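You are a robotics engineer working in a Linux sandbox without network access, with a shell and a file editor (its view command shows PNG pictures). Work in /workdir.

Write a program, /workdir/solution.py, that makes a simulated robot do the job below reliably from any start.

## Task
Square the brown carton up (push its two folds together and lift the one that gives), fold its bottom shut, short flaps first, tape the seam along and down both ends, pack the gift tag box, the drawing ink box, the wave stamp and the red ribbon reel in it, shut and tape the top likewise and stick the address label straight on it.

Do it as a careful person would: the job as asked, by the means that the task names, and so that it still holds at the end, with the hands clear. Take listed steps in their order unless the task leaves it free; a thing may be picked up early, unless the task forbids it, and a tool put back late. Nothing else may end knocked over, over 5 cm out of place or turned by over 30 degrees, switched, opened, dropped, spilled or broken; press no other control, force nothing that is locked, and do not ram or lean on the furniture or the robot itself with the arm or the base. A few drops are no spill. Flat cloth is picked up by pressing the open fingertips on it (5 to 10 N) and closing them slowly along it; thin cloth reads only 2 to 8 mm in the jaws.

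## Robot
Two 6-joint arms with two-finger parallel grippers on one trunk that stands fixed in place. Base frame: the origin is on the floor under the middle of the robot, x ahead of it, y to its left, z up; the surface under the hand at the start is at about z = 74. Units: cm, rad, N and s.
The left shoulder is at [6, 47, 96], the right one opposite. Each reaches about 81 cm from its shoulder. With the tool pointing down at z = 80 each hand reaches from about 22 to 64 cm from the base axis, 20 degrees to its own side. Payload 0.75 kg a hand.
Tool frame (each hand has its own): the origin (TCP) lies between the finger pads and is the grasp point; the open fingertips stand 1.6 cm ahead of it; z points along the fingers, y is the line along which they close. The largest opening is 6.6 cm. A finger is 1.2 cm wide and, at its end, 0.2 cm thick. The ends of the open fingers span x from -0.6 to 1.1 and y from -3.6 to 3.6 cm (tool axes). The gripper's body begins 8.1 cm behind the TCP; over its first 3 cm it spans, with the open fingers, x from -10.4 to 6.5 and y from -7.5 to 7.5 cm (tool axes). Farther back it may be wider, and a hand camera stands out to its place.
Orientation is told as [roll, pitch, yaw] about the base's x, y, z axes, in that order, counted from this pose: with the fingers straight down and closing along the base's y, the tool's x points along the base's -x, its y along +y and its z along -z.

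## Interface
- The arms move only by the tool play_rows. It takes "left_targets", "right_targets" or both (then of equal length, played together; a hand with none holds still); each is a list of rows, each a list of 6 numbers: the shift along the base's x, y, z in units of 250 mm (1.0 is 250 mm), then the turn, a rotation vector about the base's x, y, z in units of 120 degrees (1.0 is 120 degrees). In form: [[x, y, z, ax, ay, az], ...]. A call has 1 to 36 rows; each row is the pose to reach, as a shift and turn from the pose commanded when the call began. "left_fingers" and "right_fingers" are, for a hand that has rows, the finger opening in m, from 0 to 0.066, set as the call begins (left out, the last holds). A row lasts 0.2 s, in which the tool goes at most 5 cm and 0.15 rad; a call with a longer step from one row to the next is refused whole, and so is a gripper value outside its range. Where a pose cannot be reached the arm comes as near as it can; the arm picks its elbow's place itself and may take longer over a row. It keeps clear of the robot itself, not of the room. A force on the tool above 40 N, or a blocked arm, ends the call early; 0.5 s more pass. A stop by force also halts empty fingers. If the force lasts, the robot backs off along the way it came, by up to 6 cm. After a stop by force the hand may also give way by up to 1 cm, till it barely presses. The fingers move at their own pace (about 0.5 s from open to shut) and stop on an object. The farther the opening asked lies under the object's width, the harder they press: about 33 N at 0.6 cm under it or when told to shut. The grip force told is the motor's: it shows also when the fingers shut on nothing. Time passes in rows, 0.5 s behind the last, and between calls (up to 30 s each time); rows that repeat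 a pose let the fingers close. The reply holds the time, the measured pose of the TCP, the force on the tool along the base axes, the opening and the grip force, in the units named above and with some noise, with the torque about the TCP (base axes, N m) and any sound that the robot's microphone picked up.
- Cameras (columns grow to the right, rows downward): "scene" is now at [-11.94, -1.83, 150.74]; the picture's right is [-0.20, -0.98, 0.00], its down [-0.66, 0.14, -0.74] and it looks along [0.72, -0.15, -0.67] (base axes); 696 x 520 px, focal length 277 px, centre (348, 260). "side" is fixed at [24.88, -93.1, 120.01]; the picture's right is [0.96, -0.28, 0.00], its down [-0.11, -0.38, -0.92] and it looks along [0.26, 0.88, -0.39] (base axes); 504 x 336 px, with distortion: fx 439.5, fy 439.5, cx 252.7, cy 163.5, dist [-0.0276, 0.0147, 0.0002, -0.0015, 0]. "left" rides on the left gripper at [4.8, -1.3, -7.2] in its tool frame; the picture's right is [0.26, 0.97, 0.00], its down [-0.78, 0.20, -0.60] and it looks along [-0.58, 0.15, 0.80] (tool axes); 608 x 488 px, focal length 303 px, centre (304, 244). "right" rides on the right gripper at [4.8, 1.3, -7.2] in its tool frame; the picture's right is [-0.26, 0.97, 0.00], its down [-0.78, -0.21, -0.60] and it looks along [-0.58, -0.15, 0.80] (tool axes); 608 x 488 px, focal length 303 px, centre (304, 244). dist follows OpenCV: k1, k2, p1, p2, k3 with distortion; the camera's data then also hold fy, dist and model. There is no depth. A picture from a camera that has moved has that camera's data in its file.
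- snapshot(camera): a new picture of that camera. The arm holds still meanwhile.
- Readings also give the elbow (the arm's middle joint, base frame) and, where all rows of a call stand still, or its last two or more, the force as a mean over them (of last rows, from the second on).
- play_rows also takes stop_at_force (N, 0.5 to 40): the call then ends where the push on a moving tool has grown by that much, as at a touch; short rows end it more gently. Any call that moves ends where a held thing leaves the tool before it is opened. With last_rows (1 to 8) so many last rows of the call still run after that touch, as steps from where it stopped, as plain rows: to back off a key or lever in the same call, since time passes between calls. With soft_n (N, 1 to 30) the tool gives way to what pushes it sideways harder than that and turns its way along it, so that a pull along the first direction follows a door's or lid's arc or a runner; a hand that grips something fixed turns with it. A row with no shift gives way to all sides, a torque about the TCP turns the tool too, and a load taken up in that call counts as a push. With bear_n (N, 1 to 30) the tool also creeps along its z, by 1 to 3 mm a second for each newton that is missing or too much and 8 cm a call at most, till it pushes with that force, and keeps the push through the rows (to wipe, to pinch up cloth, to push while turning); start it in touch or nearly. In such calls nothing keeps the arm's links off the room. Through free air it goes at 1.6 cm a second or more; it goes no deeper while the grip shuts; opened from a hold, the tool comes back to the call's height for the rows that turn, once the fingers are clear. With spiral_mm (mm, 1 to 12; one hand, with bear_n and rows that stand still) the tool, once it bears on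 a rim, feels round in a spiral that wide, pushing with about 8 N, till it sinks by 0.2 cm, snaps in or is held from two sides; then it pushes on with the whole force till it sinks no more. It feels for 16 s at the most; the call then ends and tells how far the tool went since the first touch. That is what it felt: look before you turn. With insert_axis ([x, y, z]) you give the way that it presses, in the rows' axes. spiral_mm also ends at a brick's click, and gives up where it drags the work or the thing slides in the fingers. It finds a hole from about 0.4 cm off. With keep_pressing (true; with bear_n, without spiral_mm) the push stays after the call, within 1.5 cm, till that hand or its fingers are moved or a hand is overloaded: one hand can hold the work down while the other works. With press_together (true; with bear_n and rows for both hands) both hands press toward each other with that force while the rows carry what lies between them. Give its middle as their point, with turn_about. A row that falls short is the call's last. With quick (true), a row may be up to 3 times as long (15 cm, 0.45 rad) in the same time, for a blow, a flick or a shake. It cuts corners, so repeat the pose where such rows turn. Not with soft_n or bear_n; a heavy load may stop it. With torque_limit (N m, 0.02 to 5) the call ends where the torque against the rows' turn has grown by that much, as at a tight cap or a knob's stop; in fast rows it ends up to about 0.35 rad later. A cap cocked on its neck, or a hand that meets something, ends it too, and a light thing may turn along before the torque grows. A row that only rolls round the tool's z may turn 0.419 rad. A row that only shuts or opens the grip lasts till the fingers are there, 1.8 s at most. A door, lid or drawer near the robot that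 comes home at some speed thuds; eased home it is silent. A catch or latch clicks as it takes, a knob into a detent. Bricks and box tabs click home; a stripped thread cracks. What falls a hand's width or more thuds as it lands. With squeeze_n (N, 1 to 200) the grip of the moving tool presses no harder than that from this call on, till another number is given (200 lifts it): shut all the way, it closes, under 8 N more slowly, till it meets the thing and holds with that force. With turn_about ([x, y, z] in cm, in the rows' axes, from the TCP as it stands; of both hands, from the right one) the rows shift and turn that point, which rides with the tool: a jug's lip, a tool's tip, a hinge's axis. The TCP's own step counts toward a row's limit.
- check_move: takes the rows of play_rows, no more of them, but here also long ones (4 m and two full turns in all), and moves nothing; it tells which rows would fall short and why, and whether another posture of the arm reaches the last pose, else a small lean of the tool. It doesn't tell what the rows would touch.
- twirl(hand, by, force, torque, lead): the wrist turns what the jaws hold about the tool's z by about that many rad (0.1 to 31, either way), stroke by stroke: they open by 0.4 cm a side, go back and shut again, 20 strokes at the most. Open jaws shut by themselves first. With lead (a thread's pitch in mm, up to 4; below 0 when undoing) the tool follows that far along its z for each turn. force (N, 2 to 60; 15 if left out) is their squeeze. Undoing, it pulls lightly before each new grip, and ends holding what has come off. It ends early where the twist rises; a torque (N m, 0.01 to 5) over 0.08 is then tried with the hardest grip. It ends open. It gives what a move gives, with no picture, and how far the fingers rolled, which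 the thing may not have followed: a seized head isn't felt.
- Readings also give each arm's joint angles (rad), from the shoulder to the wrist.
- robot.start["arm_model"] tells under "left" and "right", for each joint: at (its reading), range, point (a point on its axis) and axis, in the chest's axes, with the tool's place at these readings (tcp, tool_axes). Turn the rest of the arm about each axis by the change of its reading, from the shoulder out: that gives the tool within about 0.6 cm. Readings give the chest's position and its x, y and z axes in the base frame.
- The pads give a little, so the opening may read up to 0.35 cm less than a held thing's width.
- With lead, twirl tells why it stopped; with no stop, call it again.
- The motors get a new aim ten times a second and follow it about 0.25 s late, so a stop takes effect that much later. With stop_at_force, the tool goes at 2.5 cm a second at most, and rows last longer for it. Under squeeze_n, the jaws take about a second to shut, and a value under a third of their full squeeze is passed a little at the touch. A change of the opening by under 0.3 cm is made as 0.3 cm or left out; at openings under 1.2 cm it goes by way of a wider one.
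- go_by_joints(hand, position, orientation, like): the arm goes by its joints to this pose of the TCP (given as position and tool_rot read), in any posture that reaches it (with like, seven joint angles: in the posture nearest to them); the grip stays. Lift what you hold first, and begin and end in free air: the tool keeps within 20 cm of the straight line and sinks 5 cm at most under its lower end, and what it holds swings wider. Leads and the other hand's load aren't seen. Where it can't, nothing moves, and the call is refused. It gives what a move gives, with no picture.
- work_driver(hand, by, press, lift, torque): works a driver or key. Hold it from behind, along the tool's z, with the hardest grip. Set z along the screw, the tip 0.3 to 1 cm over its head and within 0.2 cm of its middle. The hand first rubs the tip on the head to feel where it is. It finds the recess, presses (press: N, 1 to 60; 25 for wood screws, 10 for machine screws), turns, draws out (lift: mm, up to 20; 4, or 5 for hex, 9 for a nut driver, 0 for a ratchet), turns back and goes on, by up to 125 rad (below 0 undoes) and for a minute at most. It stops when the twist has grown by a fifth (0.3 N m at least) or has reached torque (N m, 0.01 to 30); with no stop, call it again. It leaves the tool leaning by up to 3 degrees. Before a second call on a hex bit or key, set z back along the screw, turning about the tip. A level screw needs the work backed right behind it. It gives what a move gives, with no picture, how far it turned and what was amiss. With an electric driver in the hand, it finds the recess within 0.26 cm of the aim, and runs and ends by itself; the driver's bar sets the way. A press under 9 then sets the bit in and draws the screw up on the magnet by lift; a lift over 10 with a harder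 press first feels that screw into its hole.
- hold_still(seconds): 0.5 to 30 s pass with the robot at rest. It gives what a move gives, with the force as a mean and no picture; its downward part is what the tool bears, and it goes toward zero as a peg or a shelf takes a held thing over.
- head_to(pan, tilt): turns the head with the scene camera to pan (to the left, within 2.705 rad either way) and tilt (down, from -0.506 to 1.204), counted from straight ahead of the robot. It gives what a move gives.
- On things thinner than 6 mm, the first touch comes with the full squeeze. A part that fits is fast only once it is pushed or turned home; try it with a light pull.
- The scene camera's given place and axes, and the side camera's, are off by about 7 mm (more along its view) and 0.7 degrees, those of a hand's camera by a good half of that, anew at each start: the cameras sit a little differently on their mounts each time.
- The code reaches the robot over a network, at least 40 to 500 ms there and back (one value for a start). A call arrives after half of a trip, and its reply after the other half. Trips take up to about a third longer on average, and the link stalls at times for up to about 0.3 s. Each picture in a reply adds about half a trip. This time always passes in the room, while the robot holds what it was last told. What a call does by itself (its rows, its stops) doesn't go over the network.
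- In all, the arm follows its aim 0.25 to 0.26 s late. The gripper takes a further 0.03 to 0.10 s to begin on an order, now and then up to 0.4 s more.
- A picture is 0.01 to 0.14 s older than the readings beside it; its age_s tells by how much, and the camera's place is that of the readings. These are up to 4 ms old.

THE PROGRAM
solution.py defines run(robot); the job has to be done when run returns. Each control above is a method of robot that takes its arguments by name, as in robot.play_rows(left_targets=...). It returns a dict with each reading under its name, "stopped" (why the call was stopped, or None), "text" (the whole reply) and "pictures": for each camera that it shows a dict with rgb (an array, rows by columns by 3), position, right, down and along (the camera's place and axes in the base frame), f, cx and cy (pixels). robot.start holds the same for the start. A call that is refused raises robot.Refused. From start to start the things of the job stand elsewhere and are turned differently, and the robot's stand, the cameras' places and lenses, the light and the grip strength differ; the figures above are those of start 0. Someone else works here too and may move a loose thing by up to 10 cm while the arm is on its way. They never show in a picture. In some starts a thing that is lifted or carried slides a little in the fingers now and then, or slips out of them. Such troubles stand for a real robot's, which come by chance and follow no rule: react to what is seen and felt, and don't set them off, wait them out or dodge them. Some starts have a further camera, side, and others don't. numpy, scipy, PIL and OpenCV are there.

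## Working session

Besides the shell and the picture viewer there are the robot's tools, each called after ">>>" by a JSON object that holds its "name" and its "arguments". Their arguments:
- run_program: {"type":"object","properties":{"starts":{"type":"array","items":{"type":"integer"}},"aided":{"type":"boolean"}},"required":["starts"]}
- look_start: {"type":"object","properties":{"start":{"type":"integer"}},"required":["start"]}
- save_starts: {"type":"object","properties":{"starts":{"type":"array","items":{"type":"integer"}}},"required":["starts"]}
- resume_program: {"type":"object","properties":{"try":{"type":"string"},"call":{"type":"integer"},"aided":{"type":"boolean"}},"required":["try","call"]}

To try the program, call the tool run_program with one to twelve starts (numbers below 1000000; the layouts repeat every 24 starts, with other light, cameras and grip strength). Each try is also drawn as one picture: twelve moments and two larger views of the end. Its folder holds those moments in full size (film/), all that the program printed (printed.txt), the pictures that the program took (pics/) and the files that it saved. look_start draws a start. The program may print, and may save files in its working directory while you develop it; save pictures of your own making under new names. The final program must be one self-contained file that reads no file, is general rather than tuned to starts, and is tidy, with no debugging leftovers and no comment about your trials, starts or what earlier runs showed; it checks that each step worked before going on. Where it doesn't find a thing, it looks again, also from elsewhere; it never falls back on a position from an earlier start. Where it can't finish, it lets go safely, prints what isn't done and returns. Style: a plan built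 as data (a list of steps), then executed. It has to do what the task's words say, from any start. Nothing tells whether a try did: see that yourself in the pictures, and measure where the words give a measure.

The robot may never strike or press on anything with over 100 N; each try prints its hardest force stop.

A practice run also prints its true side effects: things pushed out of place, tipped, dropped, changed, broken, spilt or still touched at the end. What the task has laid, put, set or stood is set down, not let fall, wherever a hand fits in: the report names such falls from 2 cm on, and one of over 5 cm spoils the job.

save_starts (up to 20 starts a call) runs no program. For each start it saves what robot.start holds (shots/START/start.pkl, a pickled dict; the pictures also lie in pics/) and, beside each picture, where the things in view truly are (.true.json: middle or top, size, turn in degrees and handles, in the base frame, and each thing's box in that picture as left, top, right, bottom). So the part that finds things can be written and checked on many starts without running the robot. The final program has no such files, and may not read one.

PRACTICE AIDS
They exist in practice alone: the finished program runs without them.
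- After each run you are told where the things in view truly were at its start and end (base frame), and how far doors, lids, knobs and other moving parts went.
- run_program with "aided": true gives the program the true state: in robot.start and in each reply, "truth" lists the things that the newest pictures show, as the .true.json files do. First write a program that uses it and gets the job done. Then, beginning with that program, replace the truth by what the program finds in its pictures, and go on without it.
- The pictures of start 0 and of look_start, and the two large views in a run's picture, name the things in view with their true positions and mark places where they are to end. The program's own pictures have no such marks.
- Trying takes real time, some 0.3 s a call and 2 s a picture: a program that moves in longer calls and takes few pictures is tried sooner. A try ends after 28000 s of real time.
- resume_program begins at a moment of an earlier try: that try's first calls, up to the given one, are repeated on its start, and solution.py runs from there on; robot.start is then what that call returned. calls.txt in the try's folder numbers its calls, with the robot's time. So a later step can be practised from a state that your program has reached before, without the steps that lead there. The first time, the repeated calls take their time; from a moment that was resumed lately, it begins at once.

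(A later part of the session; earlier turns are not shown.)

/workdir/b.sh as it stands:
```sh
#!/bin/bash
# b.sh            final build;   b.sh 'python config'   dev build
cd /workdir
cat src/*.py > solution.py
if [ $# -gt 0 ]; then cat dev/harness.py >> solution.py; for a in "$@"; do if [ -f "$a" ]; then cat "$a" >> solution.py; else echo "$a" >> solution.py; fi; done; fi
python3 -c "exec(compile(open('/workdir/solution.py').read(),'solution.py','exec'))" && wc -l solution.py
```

```bash
cd /workdir; cat src/g_carton.py
```

```text
# ---------------------------------------------------------------- squaring the carton

FLAT_Y, FLAT_HEADING = -16.5, 18.0
ASTRIDE = 3.0


def on_flat(tube, along, across, z=TABLE + 1.6):
    return placed(vec(along, across, 0), tube, z)


def lay_out_carton(job):
    """Slide the flat carton to where both hands reach its folds, pressing on it with the fingertips."""
    wanted = vec(max(42.5, job.edge + 8.5), FLAT_Y, FLAT_HEADING)
    for _ in range(7):
        job.park()
        tube = find_flat_carton(job.look())
        if tube is None:
            raise Trouble('the flat carton is not to be seen')
        job.tube = tube
        distance, turn = norm(tube[:2] - wanted[:2]), wanted[2] - tube[2]
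        log('flat', tube); tc()
        if distance < 1.8 and abs(turn) < 6:
            return
        stages = [tube[:3] + (wanted - tube[:3]) * share for share in np.linspace(0, 1, 5)]
        spots = {'left': (-3, 6, -62, 42), 'right': (-3, -16, 45, 25)}
        ways = {hand: [tip_at(on_flat(stage, along, across), aim(heading, tilt)) for stage in stages]
                for hand, (along, across, heading, tilt) in spots.items()}
        if job.left.posture_for(ways['left'])[0] < 0.05 or distance > 5:
            ways = {'right': [tip_at(on_flat(vec(*stage[:2], tube[2]), 0, -7), aim(45, 25)) for stage in stages]}
        job.travel({hand: [shifted(way[0], UP * 2)] + way for hand, way in ways.items()}, job.floor, dict.fromkeys(ways, 0))
        drag(job, ways, 7)
    raise Trouble('the flat carton does not slide into place')


def fold_point(tube, angle):
    """The outside of the upper right fold when the side walls stand at this angle."""
    across = -LENGTH / 2 - WIDTH * cosd(angle) - np.interp(angle, (0, 90, 150), (0.3, 0.2, 0))
    return on_flat(tube, 0, across, TABLE + BOARD + WIDTH * sind(angle) + np.interp(angle, (2, 40, 90), (-0.1, 0.2, 0.35)))


def right_hand_at(tube, point, tilt, width):
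    """The right hand leaning to the left, with its front fingertip at a point and the other one behind and below it."""
    front = level(tube[2] + 90) * cosd(tilt) + UP * sind(tilt)
    return tip_at(point - front * (width / 2 + 0.1), aim(tube[2] + 90, tilt, -90))


def astride(tube, angle, back=0.0, above=0.0):
    """The right hand with one fingertip on the top wall and the other finger against the fold."""
    tilt = np.interp(angle, (90, 150), (42, 22))
    overlap = ASTRIDE * (cosd(tilt) + sind(tilt) / math.tan(math.radians(max(angle, 90 - tilt))))
    point = at_height(fold_point(tube, angle), TABLE + 2 * BOARD + WIDTH * sind(angle) + above)
    return right_hand_at(tube, point + level(tube[2] + 90) * (overlap - back), tilt, ASTRIDE)


def facing_fold(tube, angle, distance):
    """The open right hand with the fold midway between its fingertips, so far ahead of them."""
    axes = aim(tube[2] + 90, 42, -90)
    return tip_at(fold_point(tube, angle) - axes[:, 2] * distance, axes)


def left_stop(tube, tilt, back=0.0):
    """The left fingertips on the table at the lower left fold."""
    return tip_at(on_flat(tube, 0, LENGTH / 2 + 0.4 + back, TABLE + 0.1), aim(FLAT_HEADING - 100, tilt, -90))


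def wall_angle(job, reach=4, turns=(0,)):
    """Find the carton lying on its side; returns how far its side walls stand open."""
    picture = job.look()
    fits = [locate(picture, tube_shape, vec(*job.tube[:3], angle, TABLE), reach, turns, (2, 2, 5, 12, 0)) for angle in (2, 18, 34, 55, 76, 94)]
    fit = max(fits, key=lambda fit: fit.edges * fit.fill)
    fit = refine(picture, tube_shape, fit.values, (1, 1, 3, 8, 0), slack=1)
    log('tube', fit.values, fit.edges, fit.fill, fit.shown); tc()
    if not fit.good or fit.edges < 0.65:
        raise Trouble('the carton is not to be seen')
    job.tube = fit.values
    job.floor = max(LOW_FLOOR, TABLE + WIDTH * sind(min(job.tube[3], 90)) + 4)
    return job.tube[3]


def find_tube(job):
    job.park()
    return wall_angle(job, 13, range(-40, 41, 8))


def lift_fold(job):
    """Push the two folds of the flat carton together and lift the right one, till it stays somewhat open."""
    tube = job.tube
    leftward, stop = level(tube[2] + 90), left_stop(tube, 31)
    first = right_hand_at(tube, fold_point(tube, 2), 32, 1.3)
    first = shifted(first, UP * (TABLE + TIP * cosd(32) + 0.85 * sind(32) - first[0][2]))
    outside = {'left': left_stop(tube, 31, 1.7), 'right': shifted(first, -leftward * 1.7)}
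    job.travel({'left': [shifted(outside['left'], UP * 4), stop, left_stop(tube, 43)],
                'right': [shifted(outside['right'], UP * 4)] + [astride(tube, angle) for angle in (10, 60, 110, 140)]},
               LOW_FLOOR, {'left': 0, 'right': 1.3})
    job.settle(*HANDS)
    job.press(outside, 2)
    job.move({'left': stop, 'right': first}, speed=2, hold=1, push={'left': -leftward * 3 - UP * 3, 'right': leftward * 3 - UP})
    job.stay(HANDS, 6, push={'left': -leftward * 17 - UP * 7, 'right': leftward * 17})
    arms('folds')
    job.floor = TABLE + WIDTH + 4
    for angle, force, speed in ((7, 17, 2), (14, 13, 2.5), (25, 11, 3), (40, 9, 4), (55, 7, 4), (68, 6, 4), (45, 2, 6)):
        push = unit(stop[0] - fold_point(tube, angle)) * force
        job.move({'left': stop, 'right': right_hand_at(tube, fold_point(tube, angle), 32, 1.3)}, speed=speed, hold=1,
                 push={'left': -at_height(push, 0) - UP * 6, 'right': push})
    job.move({'right': right_hand_at(tube, fold_point(tube, 20) - leftward * 2, 32, 1.3)}, speed=6, push={'right': NONE})
    job.stay(['left'], 2, push={'left': NONE})
    job.move({'left': shifted(stop, leftward * 3 + UP * 5), 'right': facing_fold(tube, 25, 7)}, fingers={'right': 5.5})
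    if wall_angle(job, 10) < 10:
        raise Trouble('the fold has not lifted')


def push_back(job):
    """Push the carton back to the right where it has crept away."""
    tube = job.tube
    way = [left_stop(tube, 45, back) for back in (2.5, FLAT_Y - tube[1])]
    job.travel({'left': [shifted(way[0], UP * 3)] + way}, job.floor, {'left': 0})
    job.settle('left')
    job.press({'left': way[0]}, 2)
    job.move({'left': way[1]}, speed=5, hold=1, push={'left': NONE})
    job.move({'left': shifted(left_stop(tube, 45, FLAT_Y - tube[1] + 4), UP * 3)}, speed=8)
    tube[:2] += level(tube[2] + 90)[:2] * (FLAT_Y - tube[1])


def straddle_fold(job):
    """Put the left hand at the lower left fold as a stop, and the right one astride the upper right fold."""
    tube = job.tube
    angle, stop = tube[3], left_stop(tube, 43)
    job.travel({'left': [shifted(left_stop(tube, 43, 2), UP * 4), stop],
                'right': [facing_fold(tube, angle, 5)] + [astride(tube, stage) for stage in (angle, 90, 140)]},
               job.floor, {'left': 0, 'right': 5.5})
    job.settle(*HANDS)
    job.press({'left': left_stop(tube, 43, 2)}, 2)
    job.move({'left': stop, 'right': facing_fold(tube, angle, 1)}, speed=4, push={'left': -UP * 2})
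    job.move({'right': facing_fold(tube, angle, -1.5)}, speed=4)
    job.move({'right': astride(tube, angle, 0.5)}, speed=3, fingers={'right': ASTRIDE})


def push_open(job):
    """Push the side walls upright, then bear on the top so that the carton stays without the stop."""
    tube, arm = job.tube, job.right
    leftward, stop = level(tube[2] + 90), left_stop(tube, 43)

    def push_to(angle):
        force = np.interp(angle, (20, 60), (7, 5))
        job.move({'left': stop, 'right': astride(tube, angle)}, speed=4,
                 push={'left': -leftward * force - UP * 2, 'right': leftward * force - UP * np.interp(angle, (30, 86), (1, 8))})
        arms(f'{angle:.0f}')

    job.floor = TABLE + WIDTH + 4
    for angle in np.linspace(tube[3], 92, math.ceil(abs(92 - tube[3]) / 15) + 1):
        push_to(angle)
    seen = wall_angle(job)
    if seen < 70:
        raise Trouble('the side walls have not come up')
    if seen < 88:
        angle += 92 - seen
        push_to(angle)
    for _ in range(6):
        job.stay(HANDS, 3, push={'left': NONE, 'right': leftward * 5 - UP * 12})
        arms('bear', ['right'])
        if arm.force[2] > 17:
            break
        arm.trim = arm.trim - UP * np.clip((21 - arm.force[2]) / 15, 0.3, 0.8)
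    job.move({'left': [shifted(stop, leftward + UP * 0.7), shifted(stop, leftward * 14 + UP * 12)]}, speed=12)
    job.tube = tube
    arms('left off'); tc(snap=True)
    return angle


def bend(job, angle):
    """Bend the carton past square as far as it goes and let it spring back."""
    tube, arm = job.tube, job.right
    for stage in np.linspace(angle, 139, 6)[1:]:
        arm.trim = arm.trim * np.interp(stage, (110, 135), (1, 0.6))
        push = level(tube[2] + 90) * np.interp(stage, (90, 115), (5, 2)) - UP * np.interp(stage, (100, 135), (12, 9))
        job.move({'right': astride(tube, stage)}, speed=5, push={'right': push})
        arms(f'{stage:.0f}', ['right'])
    job.stay(['right'], 15)
    arms('over', ['right']); tc(snap=True)
    arm.trim = NONE
    job.move({'right': [astride(tube, 139 - 54 * share, 1.5 * share, 2 * share) for share in np.linspace(0.2, 1, 5)]},
             speed=7, push={'right': NONE}, fingers={'right': 5})
    job.move({'right': facing_fold(tube, 88, 7)}, fingers={'right': WIDEST})


def square_carton(job):
    for _ in range(7):
        angle = find_tube(job)
        if angle > 85:
            return
        if job.tube[1] > FLAT_Y + 9:
            push_back(job)
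            continue
        if angle < 10:
            lift_fold(job)
        straddle_fold(job)
        bend(job, push_open(job))
    raise Trouble('the carton does not stay square')


# ---------------------------------------------------------------- turning the carton

ON_FLAPS, ON_BOTTOM, HALF_HEIGHT = TABLE + 12.1, TABLE + 5.25, 5.25


@dataclass
class Box:
    """The standing carton; folds as in box_shape."""
    middle: np.ndarray
    heading: float
    skew: float = 0.0
    folds: np.ndarray = field(default_factory=lambda: np.zeros(4))

    @property
    def along(self):
        return level(self.heading)

    @property
    def across(self):
        return level(self.heading + 90)

    @property
    def top(self):
        return self.middle + UP * HALF_HEIGHT

    def hinge(self, flap):
        """The middle of an upper flap's hinge and the way out of the carton there."""
        sign, across = (1, -1)[flap % 2], level(self.heading + 90 - self.skew)
        if flap < 2:
            return self.middle + across * sign * (WIDTH + BOARD) / 2 + UP * LONG_HINGE, self.across * sign
        return self.middle + self.along * sign * (LENGTH + BOARD) / 2 + UP * SHORT_HINGE, np.cross(across, UP) * sign


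def fit_box(picture, box, reach, turn):
    shape, guess = box_shape(box.middle[2]), vec(*box.middle[:2], box.heading, 0, *box.folds)
    guesses = [search(picture, shape, guess, reach, turns) for turns in ([0], range(-turn, turn + 1, 6))]
    guesses += [guesses[0] + np.eye(8)[2] * turn for turn in (-8, 8)]
    fits = [refine(picture, shape, start, (2, 2, 8, 8, 10, 10, 10, 10), slack=2) for start in guesses]
    return refine(picture, shape, max(fits, key=lambda fit: fit.edges * fit.fill).values, (1, 1, 5, 5, 8, 8, 8, 8), slack=1)


def is_clear(fit):
    log('box', fit.values, fit.edges, fit.fill, fit.shown); tc()
    return fit.good and fit.edges > 0.65


def find_box(job, park=HANDS):
    if park:
        job.park(*park)
    for reach, turn in ((12, 30), (28, 84)):
        fit = fit_box(job.look(), job.box, reach, turn)
        if is_clear(fit):
            break
    if not fit.good:
        raise Trouble('the carton is not to be seen')
    job.box = Box(at_height(fit.values, job.box.middle[2]), fit.values[2], fit.values[3], fit.values[4:])
    job.floor = job.box.middle[2] + LONG_HINGE + FLAP * max(0, *map(cosd, job.box.folds)) + 2.5
    return job.box


def work_spot(job, y):
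    return vec(np.clip(job.edge + 9.5, 43.5, 44.5), y, 0)


def tip_up(job):
    """Pinch the near flap of the top wall and swing the carton up by a quarter turn."""
    tube = job.tube
    middle, end = on_flat(tube, 0, -WIDTH / 2 * cosd(tube[3]), TABLE + BOARD + WIDTH / 2), work_spot(job, -14.5)
    pinch = yawed(tube[2]) @ vec(-10.7, -1 - WIDTH / 2 * cosd(tube[3]), 7.25)

    def pose(turn, clear=0.0, back=0.0):
        axes = yawed((20 - tube[2]) * turn / 90) @ about(level(tube[2] + 90), turn)
        height = TABLE + clear + (ON_FLAPS - TABLE) * sind(turn) + (BOARD + WIDTH / 2) * cosd(turn)
        return at_height(middle + (end - middle) * turn / 90, height) + axes @ (pinch - level(tube[2]) * back), axes @ aim(tube[2] + 50, 90, 90)

    carry = [pose(turn, 3) for turn in range(0, 91, 15)]
    job.travel({'right': [pose(0, back=5), pose(0)] + carry + [pose(90, -0.3)]}, job.floor, {'right': 4.5})
    job.settle('right')
    job.move({'right': pose(0)}, speed=6, hold=1)
    job.grip('right', 0, 4, squeeze_n=200)
    arms('pinched', ['right']); tc(snap=True)
    if not 0.05 < job.right.width < 0.8:
        raise Trouble('the flap is not in the fingers')
    job.box, job.floor = Box(at_height(end, ON_FLAPS), -70), ON_FLAPS + 15
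    job.move({'right': carry[:4]}, speed=7, spin=0.4); tc('half', True)
    job.move({'right': carry[4:]}, speed=7, spin=0.4, hold=1); tc('up', True)
    job.move({'right': pose(90, -0.3)}, speed=3, hold=2)
    job.grip('right', 3.5, 3)
    job.move({'right': pose(90, back=5)}, speed=8)


def stands(job):
    job.park()
    return job.box is not None and is_clear(fit_box(job.look(), job.box, 12, 30))


def stand_up(job):
    for _ in range(4):
        if stands(job):
            job.tube = None
            return
        job.box = None
        square_carton(job)
        tip_up(job)
    raise Trouble('the carton does not stand')


def each_hand(pairs):
    return {hand: [pair[hand] for pair in pairs] for hand in pairs[0]}


def swinging_way(box, shift, turn, flap, roll):
    """From above an upper flap down to where it is pinched, then along with the carton."""
    (hinge, outward), fold = box.hinge(flap), box.folds[flap]
    rise = UP * cosd(fold) - outward * sind(fold)
    way = [(box.middle + shift * share + yawed(turn * share) @ (hinge - box.middle + rise * (FLAP - 2)),
            yawed(turn * share) @ aim(heading_of(outward), fold, roll)) for share in np.linspace(0, 1, 7)]
    return [shifted(way[0], rise * 5), *way, shifted(way[-1], yawed(turn) @ rise * 5)]


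def swing(job, spot, heading, flap):
    """Pinch a standing flap, this one if it can be reached, and slide the carton to a spot and a heading."""
    box = job.box
    shift, turn = at_height(spot - box.middle, 0), heading - box.heading
    flaps = [k for k in dict.fromkeys((flap, 1, 0, 2, 3)) if box.folds[k] < (60 if k < 2 else 20)]
    options = [(job.arms[hand].posture_for(way)[0], k, hand, way) for k in flaps for hand in HANDS
               for way in (swinging_way(box, shift, turn, k, roll) for roll in (90, -90))]
    _, _, hand, way = max(options, key=lambda o: min(o[0], 0.4) + (o[0] > 0.02) * (1 + (o[1] == flap) + (o[2] == 'right') + 3 * (box.folds[o[1]] < 20)))
    job.travel({hand: way}, job.floor, {hand: 4.5})
    job.settle(hand)
    job.move({hand: way[1]}, speed=8)
    job.grip(hand, 0, 4, squeeze_n=200)
    log('pinch', hand, job.arms[hand].width)
    if not 0.05 < job.arms[hand].width < 0.8:
        raise Trouble('the flap is not in the fingers')
    job.box = Box(box.middle + shift, heading, box.skew, box.folds)
    job.move({hand: way[2:-1]}, speed=8, spin=0.5, hold=1)
    job.settle(hand, within=0.5, free=(1, 1, 0))
    job.grip(hand, 3, 2)
    job.move({hand: way[-1]})


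def bring_box(job, y, heading, flap):
    for slack in (1.8, 2.7, 3.2, 3.5):
        box = find_box(job)
        if norm((box.middle - work_spot(job, y))[:2]) < slack and abs(box.heading - heading) < 2.5 * slack:
            return box
        swing(job, work_spot(job, y), heading, flap)
    raise Trouble('the carton does not come into place')


def turn_round(job):
    """Turn the carton till its ends face the hands, and count its sides from there."""
    box = bring_box(job, -14.5, 110, 3)
    box.heading, box.folds = box.heading - 180, box.folds[[1, 0, 3, 2]]


# ---------------------------------------------------------------- folding

def fold_pair(job, flaps, tilt, left_turn, force, turns):
    """Fold two opposite flaps in.  turns: the hands that fold, turn by turn.  A hand that waits for its turn
    stops the carton at the wall, and one that is done holds it down."""
    hinges = dict(zip(HANDS, map(job.box.hinge, flaps)))
    first = min(0, *job.box.folds[list(flaps)])

    def on_flap(hand, angle, clear=0.4, share=1.0):
        (hinge, outward), radius = hinges[hand], np.interp(angle, (60, 95), (5.3, 4.7)) * share
        return tip_at(hinge + UP * (radius * cosd(angle) + clear * sind(angle)) - outward * (radius * sind(angle) - clear * cosd(angle)),
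                      aim(heading_of(-outward) + left_turn * (hand == 'left'), tilt))

    def keep_up(folding):
        """Trim the commands till the soft joints have caught up."""
        for _ in range(3):
            lags = [(arm.pose[0] - arm.goal[0]) @ hinges[hand][1] for hand, arm in job.arms.items()]
            if max(lags) < 0.5:
                return
            if sum(lags) > 3:
                job.move({hand: on_flap(hand, first, 3) for hand in HANDS}, speed=6, push=dict.fromkeys(HANDS, NONE))
                raise Trouble('the flaps do not give')
            for hand, arm in job.arms.items():
                arm.trim = arm.trim + 0.8 * np.clip(arm.goal[0] - arm.pose[0], -1.5, 1.5) * (1, 1, hand in folding)
            job.stay(HANDS, 2)

    job.travel({hand: [on_flap(hand, first, 3), on_flap(hand, 0, share=0), on_flap(hand, 45), on_flap(hand, 98)] for hand in HANDS},
               job.floor, {'right': WIDEST, 'left': 0 if left_turn else WIDEST})
    job.settle(*HANDS)
    holding = {hand: (on_flap(hand, 0, 0.3, 0), NONE) for hand in HANDS}
    job.move({hand: on_flap(hand, first) if hand in turns[0] else holding[hand][0] for hand in HANDS}, speed=6)
    for folding in turns:
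        if folding is not turns[0]:
            job.move({hand: [on_flap(hand, first, 1.5, 0.5), on_flap(hand, first, 1.2)] for hand in folding}, speed=6, push=dict.fromkeys(folding, NONE))
            job.settle(*folding)
        for angle in [*np.arange(75, first, -15)[::-1], 98]:
            pressing = force * np.interp(angle - first, (0, 35), (0.3, 1))
            job.move({hand: on_flap(hand, angle) if hand in folding else holding[hand][0] for hand in HANDS}, speed=4, hold=1,
                     push={hand: -outward * pressing * cosd(angle) + (-UP * pressing * sind(angle) if hand in folding else holding[hand][1])
                           for hand, (_, outward) in hinges.items()})
            if angle < 90:
                keep_up(folding)
            for arm in job.arms.values():
                arm.trim = arm.trim * np.interp(angle, (30, 45, 60, 75), (1, 0.75, 0.5, 0))
        job.stay(HANDS, 8)
        arms('folded'); tc(snap=True)
        holding.update({hand: (on_flap(hand, 98), -UP * 9) for hand in folding})
    job.move({hand: [on_flap(hand, 70, 1.5), on_flap(hand, 45, 2)] for hand in HANDS}, speed=8, push=dict.fromkeys(HANDS, NONE))
    job.box.folds[list(flaps)] = 50


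def crease(job, flap):
    """Straddle an end wall and pinch its half-folded flap far down, so that it springs back to level; False if it did not go."""
    box = job.box
    hinge, outward = box.hinge(flap)

    def pose(width, height):
        return tip_at(hinge + box.across * 1.2 - outward * (width / 2 - max(0.3, width - 3.2)) + UP * height, aim(box.heading + 90, 8))

    job.travel({'right': [pose(4.5, 8), pose(4.5, -3.5)]}, job.floor, {'right': 4.5})
    job.settle('right')
    job.move({'right': [pose(4.5, 4), pose(4.5, -3.5)]}, speed=6)
    for width, rows in ((3.4, 2), (2.1, 10)):
        job.move({'right': pose(width, -3.5)}, fingers={'right': width}, hold=rows, squeeze_n=14)
    arms('crease', ['right']); tc(snap=True)
    creased = job.right.width < 2.7 and job.right.pose[0][2] - job.right.goal[0][2] < 1.8
    job.move({'right': pose(4.5, -3.5)}, fingers={'right': 4.5}, hold=1)
    job.move({'right': pose(4.5, 6)}, speed=10)
    return creased


def crease_short_flaps(job):
    for flap in (2, 3):
        for _ in range(3):
            find_box(job)
            if crease(job, flap):
                job.box.folds[flap] = 88
                break
        else:
            raise Trouble('a short flap does not go down')


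def fold_short_flaps(job):
    for _ in range(3):
        before = bring_box(job, -14.5, -70, 1).middle
        fold_pair(job, (3, 2), 58, 0, 3.5, [HANDS])
        if norm(find_box(job).middle - before) < 2.5:
            return crease_short_flaps(job)
    raise Trouble('the carton slides away from the hands')


def see_long_flaps(job):
    """Tell for each long flap whether it stands or has been folded in; returns the lesser fold."""
    box, picture = find_box(job), job.look()
    fits = [refine(picture, box_shape(box.middle[2]), vec(*box.middle[:2], box.heading, box.skew, *pair, *box.folds[2:]), (1, 1, 3, 3, 10, 10, 0, 0))
            for pair in itertools.product(*({fold, 50 if fold < 30 else 0} for fold in box.folds[:2]))]
    log('flaps', *[(np.round(fit.values[4:6]).tolist(), round(fit.edges * 100)) for fit in fits])
    box.folds = max(fits, key=lambda fit: fit.edges).values[4:]
    return min(box.folds[:2])


def fold_long_flaps(job):
    see_long_flaps(job)
    bring_box(job, -9, -29, 1)
    fold_pair(job, (0, 1), 52, 25, 7.5, [('left',), ('right',)])
    if see_long_flaps(job) < 35:
        raise Trouble('a long flap still stands')
```

```bash
cd /workdir; cp -r src dev/old/src_083; ./b.sh "EXTRA=inspect"
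```

```text
2490 solution.py
```

>>> {"name": "run_program", "arguments": {"starts": [1,10,14,5,19,0,4,16,2,12], "aided": true}}

```text
start 1: the program ran to its end; ended at 976 s after 725 calls; force stops 0; side effects: none; picture: runs/083_start1/film.png
truly, at the start (base frame, cm): brown carton middle [50.2, -20.8, 74.2], turned -111.0 degrees; gift tag box middle [40.3, 7.9, 75.5], turned -90.0 degrees; brown carton inside top [46.1, -19.2, 81.3], turned -111.0 degrees; drawing ink box middle [45.8, -5.0, 76.7], turned -5.0 degrees; wave stamp middle [62.5, -5.3, 75.3], turned -18.0 degrees; red ribbon reel middle [49.1, 6.2, 75.2], turned 113.0 degrees; address label middle [62.4, 7.8, 81.5], turned -85.0 degrees; brown carton back bottom flap middle [37.1, -30.7, 75.1], turned to 0.0 degrees (shut 90.0, open 0.0); brown carton front bottom flap middle [42.2, -17.7, 74.2], turned to 0.0 degrees (shut 90.0, open 0.0); brown carton right bottom flap middle [36.3, -33.6, 74.4], turned to -0.0 degrees (shut 90.0, open 0.0); brown carton left bottom flap middle [43.7, -15.0, 74.8], turned to 0.0 degrees (shut 90.0, open 0.0); brown carton back wall middle [45.1, -33.8, 75.1], turned to 178.0 degrees (shut 90.0, open 0.0); brown carton left wall middle [51.3, -18.0, 74.8], turned to 2.0 degrees (shut 90.0, open 0.0); brown carton back top flap middle [53.1, -37.0, 75.1], turned to 0.0 degrees (shut 90.0, open 0.0); brown carton front top flap middle [58.3, -24.0, 74.2], turned to 0.0 degrees (shut 90.0, open 0.0); brown carton left top flap middle [59.0, -21.0, 74.8], turned to 0.0 degrees (shut 90.0, open 0.0)
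truly, at the end (base frame, cm): brown carton middle [30.0, -10.6, 86.1], turned -16.0 degrees; gift tag box middle [48.7, -89.1, 75.5], turned 136.0 degrees; brown carton inside top [32.0, -3.7, 90.6], turned -16.0 degrees; drawing ink box middle [37.0, -90.4, 76.7], turned -144.0 degrees; wave stamp middle [57.4, -78.3, 75.3], turned 0.0 degrees; red ribbon reel middle [36.1, -77.9, 75.2], turned 55.0 degrees; address label middle [62.4, 7.8, 81.5], turned -85.0 degrees; brown carton back bottom flap middle [33.8, 0.3, 93.3], turned to 53.1 degrees (shut 90.0, open 0.0); brown carton back wall middle [34.6, 3.0, 86.1], turned to 92.8 degrees (shut 90.0, open 0.0); brown carton left bottom flap middle [25.9, -2.1, 90.9], turned to 88.1 degrees (shut 90.0, open 0.0); brown carton left wall middle [22.5, -0.9, 86.1], turned to 87.2 degrees (shut 90.0, open 0.0); brown carton back top flap middle [34.5, 2.5, 77.5], turned to 8.0 degrees (shut 90.0, open 0.0); brown carton right bottom flap middle [38.7, -5.5, 90.9], turned to 88.7 degrees (shut 90.0, open 0.0); brown carton front bottom flap middle [30.5, -8.9, 94.3], turned to 29.7 degrees (shut 90.0, open 0.0); blue tape gun middle [58.9, -55.7, 76.9], turned 11.0 degrees; brown carton left top flap middle [22.5, -1.0, 77.9], turned to -0.2 degrees (shut 90.0, open 0.0)
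truly, parts that move: brown carton back bottom flap turns from 90 (shut) to 0 (open) degrees: 0 at the start, -1.4 to 90.4 on the way, 53.1 at the end; brown carton front bottom flap turns from 90 (shut) to 0 (open) degrees: 0 at the start, 0 to 70.8 on the way, 29.7 at the end; brown carton right bottom flap turns from 90 (shut) to 0 (open) degrees: -0 at the start, -0 to 153.7 on the way, 88.7 at the end; brown carton left bottom flap turns from 90 (shut) to 0 (open) degrees: 0 at the start, 0 to 148 on the way, 88.1 at the end; brown carton back wall turns from 90 (shut) to 0 (open) degrees: 178 at the start, 45 to 178 on the way, 92.8 at the end; brown carton left wall turns from 90 (shut) to 0 (open) degrees: 2 at the start, 2 to 135 on the way, 87.2 at the end; brown carton back top flap turns from 90 (shut) to 0 (open) degrees: 0 at the start, 0 to 19.5 on the way, 8 at the end; brown carton front top flap turns from 90 (shut) to 0 (open) degrees: 0 at the start, -2.9 to 8.5 on the way, -0.8 at the end
Trouble in "fold the long bottom flaps": stopped in row 2 (left hand): the arm was blocked (hand on something 
Trouble in "fold the long bottom flaps": stopped in row 2 (left hand): the arm was blocked (hand on something 
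Trouble in "fold the long bottom flaps": a long flap still stands
Trouble in "tape the bottom": the tape does not stick
Trouble in "tape the bottom": the tape does not stick
Trouble in "tape the bottom": the tape does not stick
Trouble in "tape the bottom": the tape does not stick
Not done: tape the bottom; lay the tape gun aside; check the bottom tape; slide the carton between the hands; 
pictures 164 last step: tape the bottom 725

start 10: the program ran to its end; ended at 1032 s after 653 calls; force stops 3, the hardest at 46 N; side effects: none; picture: runs/083_start10/film.png
truly, at the start (base frame, cm): brown carton middle [45.2, -12.2, 74.2], turned -98.0 degrees; gift tag box middle [35.0, 7.8, 75.5], turned 63.0 degrees; brown carton inside top [40.8, -11.6, 81.3], turned -98.0 degrees; drawing ink box middle [44.0, 5.8, 76.7], turned 105.0 degrees; wave stamp middle [52.2, 9.1, 75.3], turned -107.0 degrees; red ribbon reel middle [44.5, 16.5, 75.2], turned 88.0 degrees; address label middle [62.5, 11.3, 81.5], turned -108.0 degrees; brown carton front bottom flap middle [36.6, -11.0, 74.2], turned to 0.0 degrees (shut 90.0, open 0.0); brown carton back bottom flap middle [34.7, -24.9, 75.1], turned to 0.0 degrees (shut 90.0, open 0.0); brown carton left bottom flap middle [37.4, -8.1, 74.8], turned to 0.0 degrees (shut 90.0, open 0.0); brown carton right bottom flap middle [34.7, -27.9, 74.4], turned to -0.0 degrees (shut 90.0, open 0.0); brown carton left wall middle [45.6, -9.2, 74.8], turned to 2.0 degrees (shut 90.0, open 0.0); brown carton back wall middle [43.2, -26.1, 75.1], turned to 178.0 degrees (shut 90.0, open 0.0); brown carton left top flap middle [53.8, -10.4, 74.8], turned to 0.0 degrees (shut 90.0, open 0.0); brown carton front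 top flap middle [53.7, -13.4, 74.2], turned to 0.0 degrees (shut 90.0, open 0.0); brown carton back top flap middle [51.8, -27.3, 75.1], turned to 0.0 degrees (shut 90.0, open 0.0)
truly, at the end (base frame, cm): brown carton middle [47.0, -19.0, 74.2], turned -16.0 degrees; gift tag box middle [37.2, -89.2, 75.5], turned -54.0 degrees; brown carton inside top [45.7, -23.3, 81.3], turned -16.0 degrees; drawing ink box middle [49.3, -88.3, 76.7], turned 11.0 degrees; wave stamp middle [58.0, -77.6, 75.3], turned -176.0 degrees; red ribbon reel middle [36.5, -76.7, 75.2], turned -33.0 degrees; address label middle [62.5, 11.3, 81.5], turned -108.0 degrees; blue tape gun middle [51.0, -60.5, 76.9], turned 0.0 degrees; brown carton back bottom flap middle [46.2, -24.1, 85.0], turned to 89.8 degrees (shut 90.0, open 0.0); brown carton left bottom flap middle [39.6, -21.8, 81.2], turned to 89.7 degrees (shut 90.0, open 0.0); brown carton back wall middle [47.6, -19.2, 88.5], turned to 92.8 degrees (shut 90.0, open 0.0); brown carton right bottom flap middle [52.3, -25.5, 81.5], turned to 89.7 degrees (shut 90.0, open 0.0); brown carton front bottom flap middle [45.5, -23.9, 77.7], turned to 90.0 degrees (shut 90.0, open 0.0); brown carton left wall middle [37.5, -16.3, 81.4], turned to 87.2 degrees (shut 90.0, open 0.0); brown carton left top flap middle [39.8, -8.4, 81.4], turned to 0.5 degrees (shut 90.0, open 0.0); brown carton right wall middle [57.0, -22.0, 81.4], turned to 87.2 degrees (shut 90.0, open 0.0)
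truly, parts that move: brown carton front bottom flap turns from 90 (shut) to 0 (open) degrees: 0 at the start, 0 to 90.4 on the way, 90 at the end; brown carton back bottom flap turns from 90 (shut) to 0 (open) degrees: 0 at the start, -1.4 to 90.4 on the way, 89.8 at the end; brown carton left bottom flap turns from 90 (shut) to 0 (open) degrees: 0 at the start, 0 to 147.8 on the way, 89.7 at the end; brown carton right bottom flap turns from 90 (shut) to 0 (open) degrees: -0 at the start, -0 to 154.8 on the way, 89.7 at the end; brown carton left wall turns from 90 (shut) to 0 (open) degrees: 2 at the start, 2 to 135 on the way, 87.2 at the end; brown carton back wall turns from 90 (shut) to 0 (open) degrees: 178 at the start, 45 to 178 on the way, 92.8 at the end; brown carton left top flap turns from 90 (shut) to 0 (open) degrees: 0 at the start, -1.2 to 0.5 on the way, 0.5 at the end; brown carton front top flap turns from 90 (shut) to 0 (open) degrees: 0 at the start, -0.7 to 14.5 on the way, 5.7 at the end
Trouble in "fold the long bottom flaps": a long flap still stands
Trouble in "fold the long bottom flaps": the flap is not in the fingers
Trouble in "turn it over": stopped in row 4 (right hand): the force on the tool passed its limit at 42 N (the 
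Trouble in "turn it over": stopped in row 4 (right hand): the force on the tool passed its limit at 43 N (the 
Trouble in "spread its long flaps": stopped in row 11 (right hand): the force on the tool passed its limit at 
Trouble in "spread its long flaps": the left hand cannot reach [ 48. -12.  96.]
Trouble in "spread its long flaps": the left hand cannot reach [ 48. -12.  96.]
Trouble in "spread its long flaps": the left hand cannot reach [ 48. -12.  96.]
Not done: spread its long flaps; pack the gift tag box; pack the drawing ink box; pack the wave stamp; pack th
pictures 117 last step: spread its long flaps 653

start 14: the program ran to its end; ended at 1217 s after 691 calls; force stops 1, the hardest at 40 N; side effects: none; picture: runs/083_start14/film.png
truly, at the start (base frame, cm): gift tag box middle [42.3, -2.1, 75.5], turned 14.0 degrees; brown carton inside top [47.7, -20.8, 81.3], turned -113.0 degrees; drawing ink box middle [43.5, 6.9, 76.7], turned -70.0 degrees; wave stamp middle [52.9, -3.4, 75.3], turned -51.0 degrees; red ribbon reel middle [55.6, 9.9, 75.2], turned -4.0 degrees; address label middle [65.1, 8.4, 81.5], turned -102.0 degrees; brown carton back bottom flap middle [38.5, -32.1, 75.1], turned to 0.0 degrees (shut 90.0, open 0.0); brown carton back wall middle [46.5, -35.4, 75.1], turned to 178.0 degrees (shut 90.0, open 0.0); brown carton right bottom flap middle [37.7, -35.0, 74.4], turned to -0.0 degrees (shut 90.0, open 0.0); brown carton right wall middle [45.3, -38.2, 74.4], turned to 2.0 degrees (shut 90.0, open 0.0); brown carton front bottom flap middle [43.8, -19.2, 74.2], turned to 0.0 degrees (shut 90.0, open 0.0); brown carton back top flap middle [54.4, -38.7, 75.1], turned to 0.0 degrees (shut 90.0, open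 0.0); brown carton left bottom flap middle [45.4, -16.6, 74.8], turned to 0.0 degrees (shut 90.0, open 0.0); brown carton right top flap middle [52.9, -41.4, 74.4], turned to -0.0 degrees (shut 90.0, open 0.0); brown carton left wall middle [53.0, -19.7, 74.8], turned to 2.0 degrees (shut 90.0, open 0.0); brown carton front top flap middle [59.8, -25.8, 74.2], turned to 0.0 degrees (shut 90.0, open 0.0)
truly, at the end (base frame, cm): brown carton middle [34.9, -11.4, 86.1], turned -14.0 degrees; gift tag box middle [42.0, -90.1, 75.5], turned -49.0 degrees; brown carton inside top [36.6, -4.4, 90.6], turned -14.0 degrees; drawing ink box middle [53.7, -88.9, 76.7], turned -131.0 degrees; wave stamp middle [53.3, -77.0, 75.3], turned 148.0 degrees; red ribbon reel middle [41.1, -77.5, 75.2], turned -120.0 degrees; address label middle [65.1, 8.4, 81.5], turned -102.0 degrees; brown carton back bottom flap middle [38.3, -0.3, 93.4], turned to 52.3 degrees (shut 90.0, open 0.0); brown carton back wall middle [38.9, 2.4, 86.1], turned to 92.7 degrees (shut 90.0, open 0.0); brown carton left bottom flap middle [30.5, -3.0, 90.9], turned to 88.0 degrees (shut 90.0, open 0.0); brown carton left wall middle [27.0, -2.0, 86.1], turned to 87.3 degrees (shut 90.0, open 0.0); brown carton back top flap middle [38.8, 1.9, 77.5], turned to 7.6 degrees (shut 90.0, open 0.0); blue tape gun middle [57.4, -57.0, 76.9], turned 18.0 degrees; brown carton right bottom flap middle [43.4, -5.9, 90.7], turned to 91.1 degrees (shut 90.0, open 0.0); brown carton front bottom flap middle [35.3, -9.6, 94.3], turned to 29.8 degrees (shut 90.0, open 0.0); brown carton left top flap middle [27.0, -2.0, 77.9], turned to -0.5 degrees (shut 90.0, open 0.0)
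truly, parts that move: brown carton back bottom flap turns from 90 (shut) to 0 (open) degrees: 0 at the start, -1.4 to 90.4 on the way, 52.3 at the end; brown carton back wall turns from 90 (shut) to 0 (open) degrees: 178 at the start, 45 to 178 on the way, 92.7 at the end; brown carton right bottom flap turns from 90 (shut) to 0 (open) degrees: -0 at the start, -0 to 155.2 on the way, 91.1 at the end; brown carton right wall turns from 90 (shut) to 0 (open) degrees: 2 at the start, 2 to 135 on the way, 87.3 at the end; brown carton front bottom flap turns from 90 (shut) to 0 (open) degrees: 0 at the start, -0.5 to 68.8 on the way, 29.8 at the end; brown carton back top flap turns from 90 (shut) to 0 (open) degrees: 0 at the start, -0.1 to 19.6 on the way, 7.6 at the end; brown carton left bottom flap turns from 90 (shut) to 0 (open) degrees: 0 at the start, 0 to 151.3 on the way, 88 at the end; brown carton right top flap turns from 90 (shut) to 0 (open) degrees: -0 at the start, -0 to 1.4 on the way, 1.2 at the end
Trouble in "fold the long bottom flaps": stopped in row 2 (left hand): the arm was blocked (hand on something 
Trouble in "fold the long bottom flaps": a long flap still stands
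Trouble in "tape the bottom": the right arm cannot follow its path at [ 60. -12. 112.]
Trouble in "recover": stopped in row 2 (right hand): the force on the tool passed its limit at 40 N (the readi
Trouble in "tape the bottom": the tape does not stick
Trouble in "tape the bottom": the tape does not stick
Trouble in "tape the bottom": the tape does not stick
Not done: tape the bottom; lay the tape gun aside; check the bottom tape; slide the carton between the hands; 
pictures 142 last step: tape the bottom 691

start 5: the program ran to its end; ended at 845 s after 646 calls; force stops 0; side effects: none; picture: runs/083_start5/film.png
truly, at the start (base frame, cm): gift tag box middle [40.3, 1.5, 75.5], turned 177.0 degrees; brown carton inside top [48.5, -14.0, 81.3], turned -90.0 degrees; drawing ink box middle [41.3, 17.5, 76.7], turned 27.0 degrees; wave stamp middle [52.2, 1.8, 75.3], turned -128.0 degrees; red ribbon reel middle [53.4, 12.2, 75.2], turned 11.0 degrees; address label middle [65.5, 9.0, 81.5], turned -90.0 degrees; brown carton back bottom flap middle [44.4, -28.0, 75.1], turned to 0.0 degrees (shut 90.0, open 0.0); brown carton front bottom flap middle [44.4, -14.0, 74.2], turned to 0.0 degrees (shut 90.0, open 0.0); brown carton left bottom flap middle [44.8, -11.0, 74.8], turned to 0.0 degrees (shut 90.0, open 0.0); brown carton back wall middle [53.0, -28.0, 75.1], turned to 178.0 degrees (shut 90.0, open 0.0); brown carton left wall middle [53.0, -11.0, 74.8], turned to 2.0 degrees (shut 90.0, open 0.0); brown carton back top flap middle [61.6, -28.0, 75.1], turned to 0.0 degrees (shut 90.0, open 0.0); brown carton front top flap middle [61.6, -14.0, 74.2], turned to 0.0 degrees (shut 90.0, open 0.0); brown carton left top flap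 middle [61.2, -11.0, 74.8], turned to 0.0 degrees (shut 90.0, open 0.0); blue tape gun middle [56.4, -49.3, 76.9], turned 5.0 degrees
truly, at the end (base frame, cm): brown carton middle [32.8, -11.2, 86.1], turned -27.0 degrees; gift tag box middle [42.0, -89.1, 75.5], turned 129.0 degrees; brown carton inside top [36.1, -4.8, 90.6], turned -27.0 degrees; drawing ink box middle [53.7, -76.1, 76.7], turned -33.0 degrees; wave stamp middle [53.7, -87.7, 75.3], turned 138.0 degrees; red ribbon reel middle [41.4, -76.6, 75.2], turned -105.0 degrees; address label middle [65.5, 9.0, 81.5], turned -90.0 degrees; brown carton back bottom flap middle [38.6, -1.2, 93.3], turned to 52.8 degrees (shut 90.0, open 0.0); brown carton left bottom flap middle [30.4, -2.1, 90.9], turned to 88.1 degrees (shut 90.0, open 0.0); brown carton back wall middle [39.9, 1.3, 86.1], turned to 92.7 degrees (shut 90.0, open 0.0); brown carton left wall middle [27.3, -0.3, 86.1], turned to 87.3 degrees (shut 90.0, open 0.0); blue tape gun middle [57.3, -48.9, 76.9], turned 9.0 degrees; brown carton left top flap middle [27.3, -0.3, 77.9], turned to -0.3 degrees (shut 90.0, open 0.0); brown carton front bottom flap middle [33.6, -9.7, 94.3], turned to 28.4 degrees (shut 90.0, open 0.0); brown carton back top flap middle [39.7, 0.8, 77.5], turned to 8.6 degrees (shut 90.0, open 0.0); brown carton right bottom flap middle [42.3, -7.8, 90.9], turned to 88.7 degrees (shut 90.0, open 0.0)
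truly, parts that move: brown carton back bottom flap turns from 90 (shut) to 0 (open) degrees: 0 at the start, -1.4 to 90.4 on the way, 52.8 at the end; brown carton front bottom flap turns from 90 (shut) to 0 (open) degrees: 0 at the start, 0 to 68.2 on the way, 28.4 at the end; brown carton left bottom flap turns from 90 (shut) to 0 (open) degrees: 0 at the start, 0 to 153.5 on the way, 88.1 at the end; brown carton back wall turns from 90 (shut) to 0 (open) degrees: 178 at the start, 45 to 178 on the way, 92.7 at the end; brown carton left wall turns from 90 (shut) to 0 (open) degrees: 2 at the start, 2 to 135 on the way, 87.3 at the end; brown carton back top flap turns from 90 (shut) to 0 (open) degrees: 0 at the start, -0.2 to 19.6 on the way, 8.6 at the end; brown carton front top flap turns from 90 (shut) to 0 (open) degrees: 0 at the start, -3.4 to 3.3 on the way, 0.7 at the end; brown carton left top flap turns from 90 (shut) to 0 (open) degrees: 0 at the start, -0.9 to 0 on the way, -0.3 at the end
Trouble in "fold the long bottom flaps": stopped in row 3 (left hand): the arm was blocked (hand on something 
Trouble in "fold the long bottom flaps": a long flap still stands
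Trouble in "tape the bottom": stopped in row 2 (right hand): the arm was blocked; the commanded pose is now th
Trouble in "tape the bottom": the tape does not stick
Trouble in "tape the bottom": the tape does not stick
Trouble in "tape the bottom": the right hand cannot reach [ 42. -26. 110.]
Not done: tape the bottom; lay the tape gun aside; check the bottom tape; slide the carton between the hands; 
pictures 118 last step: tape the bottom 646

start 19: the program ran to its end; ended at 1069 s after 838 calls; force stops 0; side effects: carton left is still touched; picture: runs/083_start19/film.png
truly, at the start (base frame, cm): brown carton middle [48.1, -10.2, 74.2], turned -90.0 degrees; gift tag box middle [40.4, 6.3, 75.5], turned -38.0 degrees; brown carton inside top [43.7, -10.2, 81.3], turned -90.0 degrees; drawing ink box middle [42.8, 21.5, 76.7], turned 21.0 degrees; wave stamp middle [56.0, 10.3, 75.3], turned 41.0 degrees; red ribbon reel middle [55.8, 19.6, 75.2], turned -54.0 degrees; address label middle [66.8, 16.0, 81.5], turned -77.0 degrees; brown carton left bottom flap middle [39.9, -7.2, 74.8], turned to 0.0 degrees (shut 90.0, open 0.0); brown carton front bottom flap middle [39.5, -10.2, 74.2], turned to 0.0 degrees (shut 90.0, open 0.0); brown carton back bottom flap middle [39.5, -24.2, 75.1], turned to 0.0 degrees (shut 90.0, open 0.0); brown carton left wall middle [48.1, -7.2, 74.8], turned to 2.0 degrees (shut 90.0, open 0.0); brown carton right bottom flap middle [39.9, -27.2, 74.4], turned to -0.0 degrees (shut 90.0, open 0.0); brown carton back wall middle [48.2, -24.2, 75.1], turned to 178.0 degrees (shut 90.0, open 0.0); brown carton right wall middle [48.2, -27.2, 74.4], turned to 2.0 degrees (shut 90.0, open 0.0); brown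 carton left top flap middle [56.3, -7.1, 74.8], turned to 0.0 degrees (shut 90.0, open 0.0); brown carton front top flap middle [56.7, -10.1, 74.2], turned to 0.0 degrees (shut 90.0, open 0.0)
truly, at the end (base frame, cm): brown carton middle [26.3, -10.2, 83.9], turned -33.0 degrees; gift tag box middle [54.1, -89.2, 75.5], turned 139.0 degrees; brown carton inside top [28.5, -4.1, 89.3], turned -33.0 degrees; drawing ink box middle [42.3, -78.4, 76.7], turned -6.0 degrees; wave stamp middle [53.5, -76.6, 75.3], turned 148.0 degrees; red ribbon reel middle [42.2, -89.7, 75.2], turned 130.0 degrees; address label middle [66.8, 16.0, 81.5], turned -77.0 degrees; brown carton back bottom flap middle [30.3, -0.6, 93.0], turned to 50.4 degrees (shut 90.0, open 0.0); brown carton right bottom flap middle [34.1, -7.6, 91.5], turned to 88.6 degrees (shut 90.0, open 0.0); blue tape gun middle [61.1, -48.1, 76.9], turned 13.0 degrees; brown carton back wall middle [34.0, 1.7, 86.4], turned to 92.7 degrees (shut 90.0, open 0.0); brown carton front bottom flap middle [24.7, -8.6, 91.9], turned to 31.1 degrees (shut 90.0, open 0.0); brown carton left bottom flap middle [23.2, -0.9, 87.9], turned to 88.1 degrees (shut 90.0, open 0.0); brown carton right wall middle [38.3, -9.6, 87.9], turned to 87.3 degrees (shut 90.0, open 0.0); brown carton left wall middle [21.9, 1.2, 82.5], turned to 87.3 degrees (shut 90.0, open 0.0); brown carton back top flap middle [36.5, 1.3, 78.2], turned to 6.9 degrees (shut 90.0, open 0.0)
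truly, parts that move: brown carton left bottom flap turns from 90 (shut) to 0 (open) degrees: 0 at the start, 0 to 142.2 on the way, 88.1 at the end; brown carton front bottom flap turns from 90 (shut) to 0 (open) degrees: 0 at the start, -0.5 to 86.3 on the way, 31.1 at the end; brown carton back bottom flap turns from 90 (shut) to 0 (open) degrees: 0 at the start, -1.4 to 90.4 on the way, 50.4 at the end; brown carton left wall turns from 90 (shut) to 0 (open) degrees: 2 at the start, 2 to 135 on the way, 87.3 at the end; brown carton right bottom flap turns from 90 (shut) to 0 (open) degrees: -0 at the start, -0 to 154.7 on the way, 88.6 at the end; brown carton back wall turns from 90 (shut) to 0 (open) degrees: 178 at the start, 45 to 178 on the way, 92.7 at the end; brown carton right wall turns from 90 (shut) to 0 (open) degrees: 2 at the start, 2 to 135 on the way, 87.3 at the end; brown carton left top flap turns from 90 (shut) to 0 (open) degrees: 0 at the start, -0.6 to 0 on the way, -0.5 at the end
Trouble in "move the other goods aside": the drawing ink box is not rightly in the fingers (0.0 cm)
Trouble in "fold the long bottom flaps": stopped in row 2 (left hand): the arm was blocked (hand on something 
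Trouble in "fold the long bottom flaps": a long flap still stands
Trouble in "fold the long bottom flaps": the flap is not in the fingers
Trouble in "tape the bottom": the tape does not stick
Trouble in "tape the bottom": the tape does not stick
Trouble in "tape the bottom": the tape does not stick
Trouble in "tape the bottom": the tape does not stick
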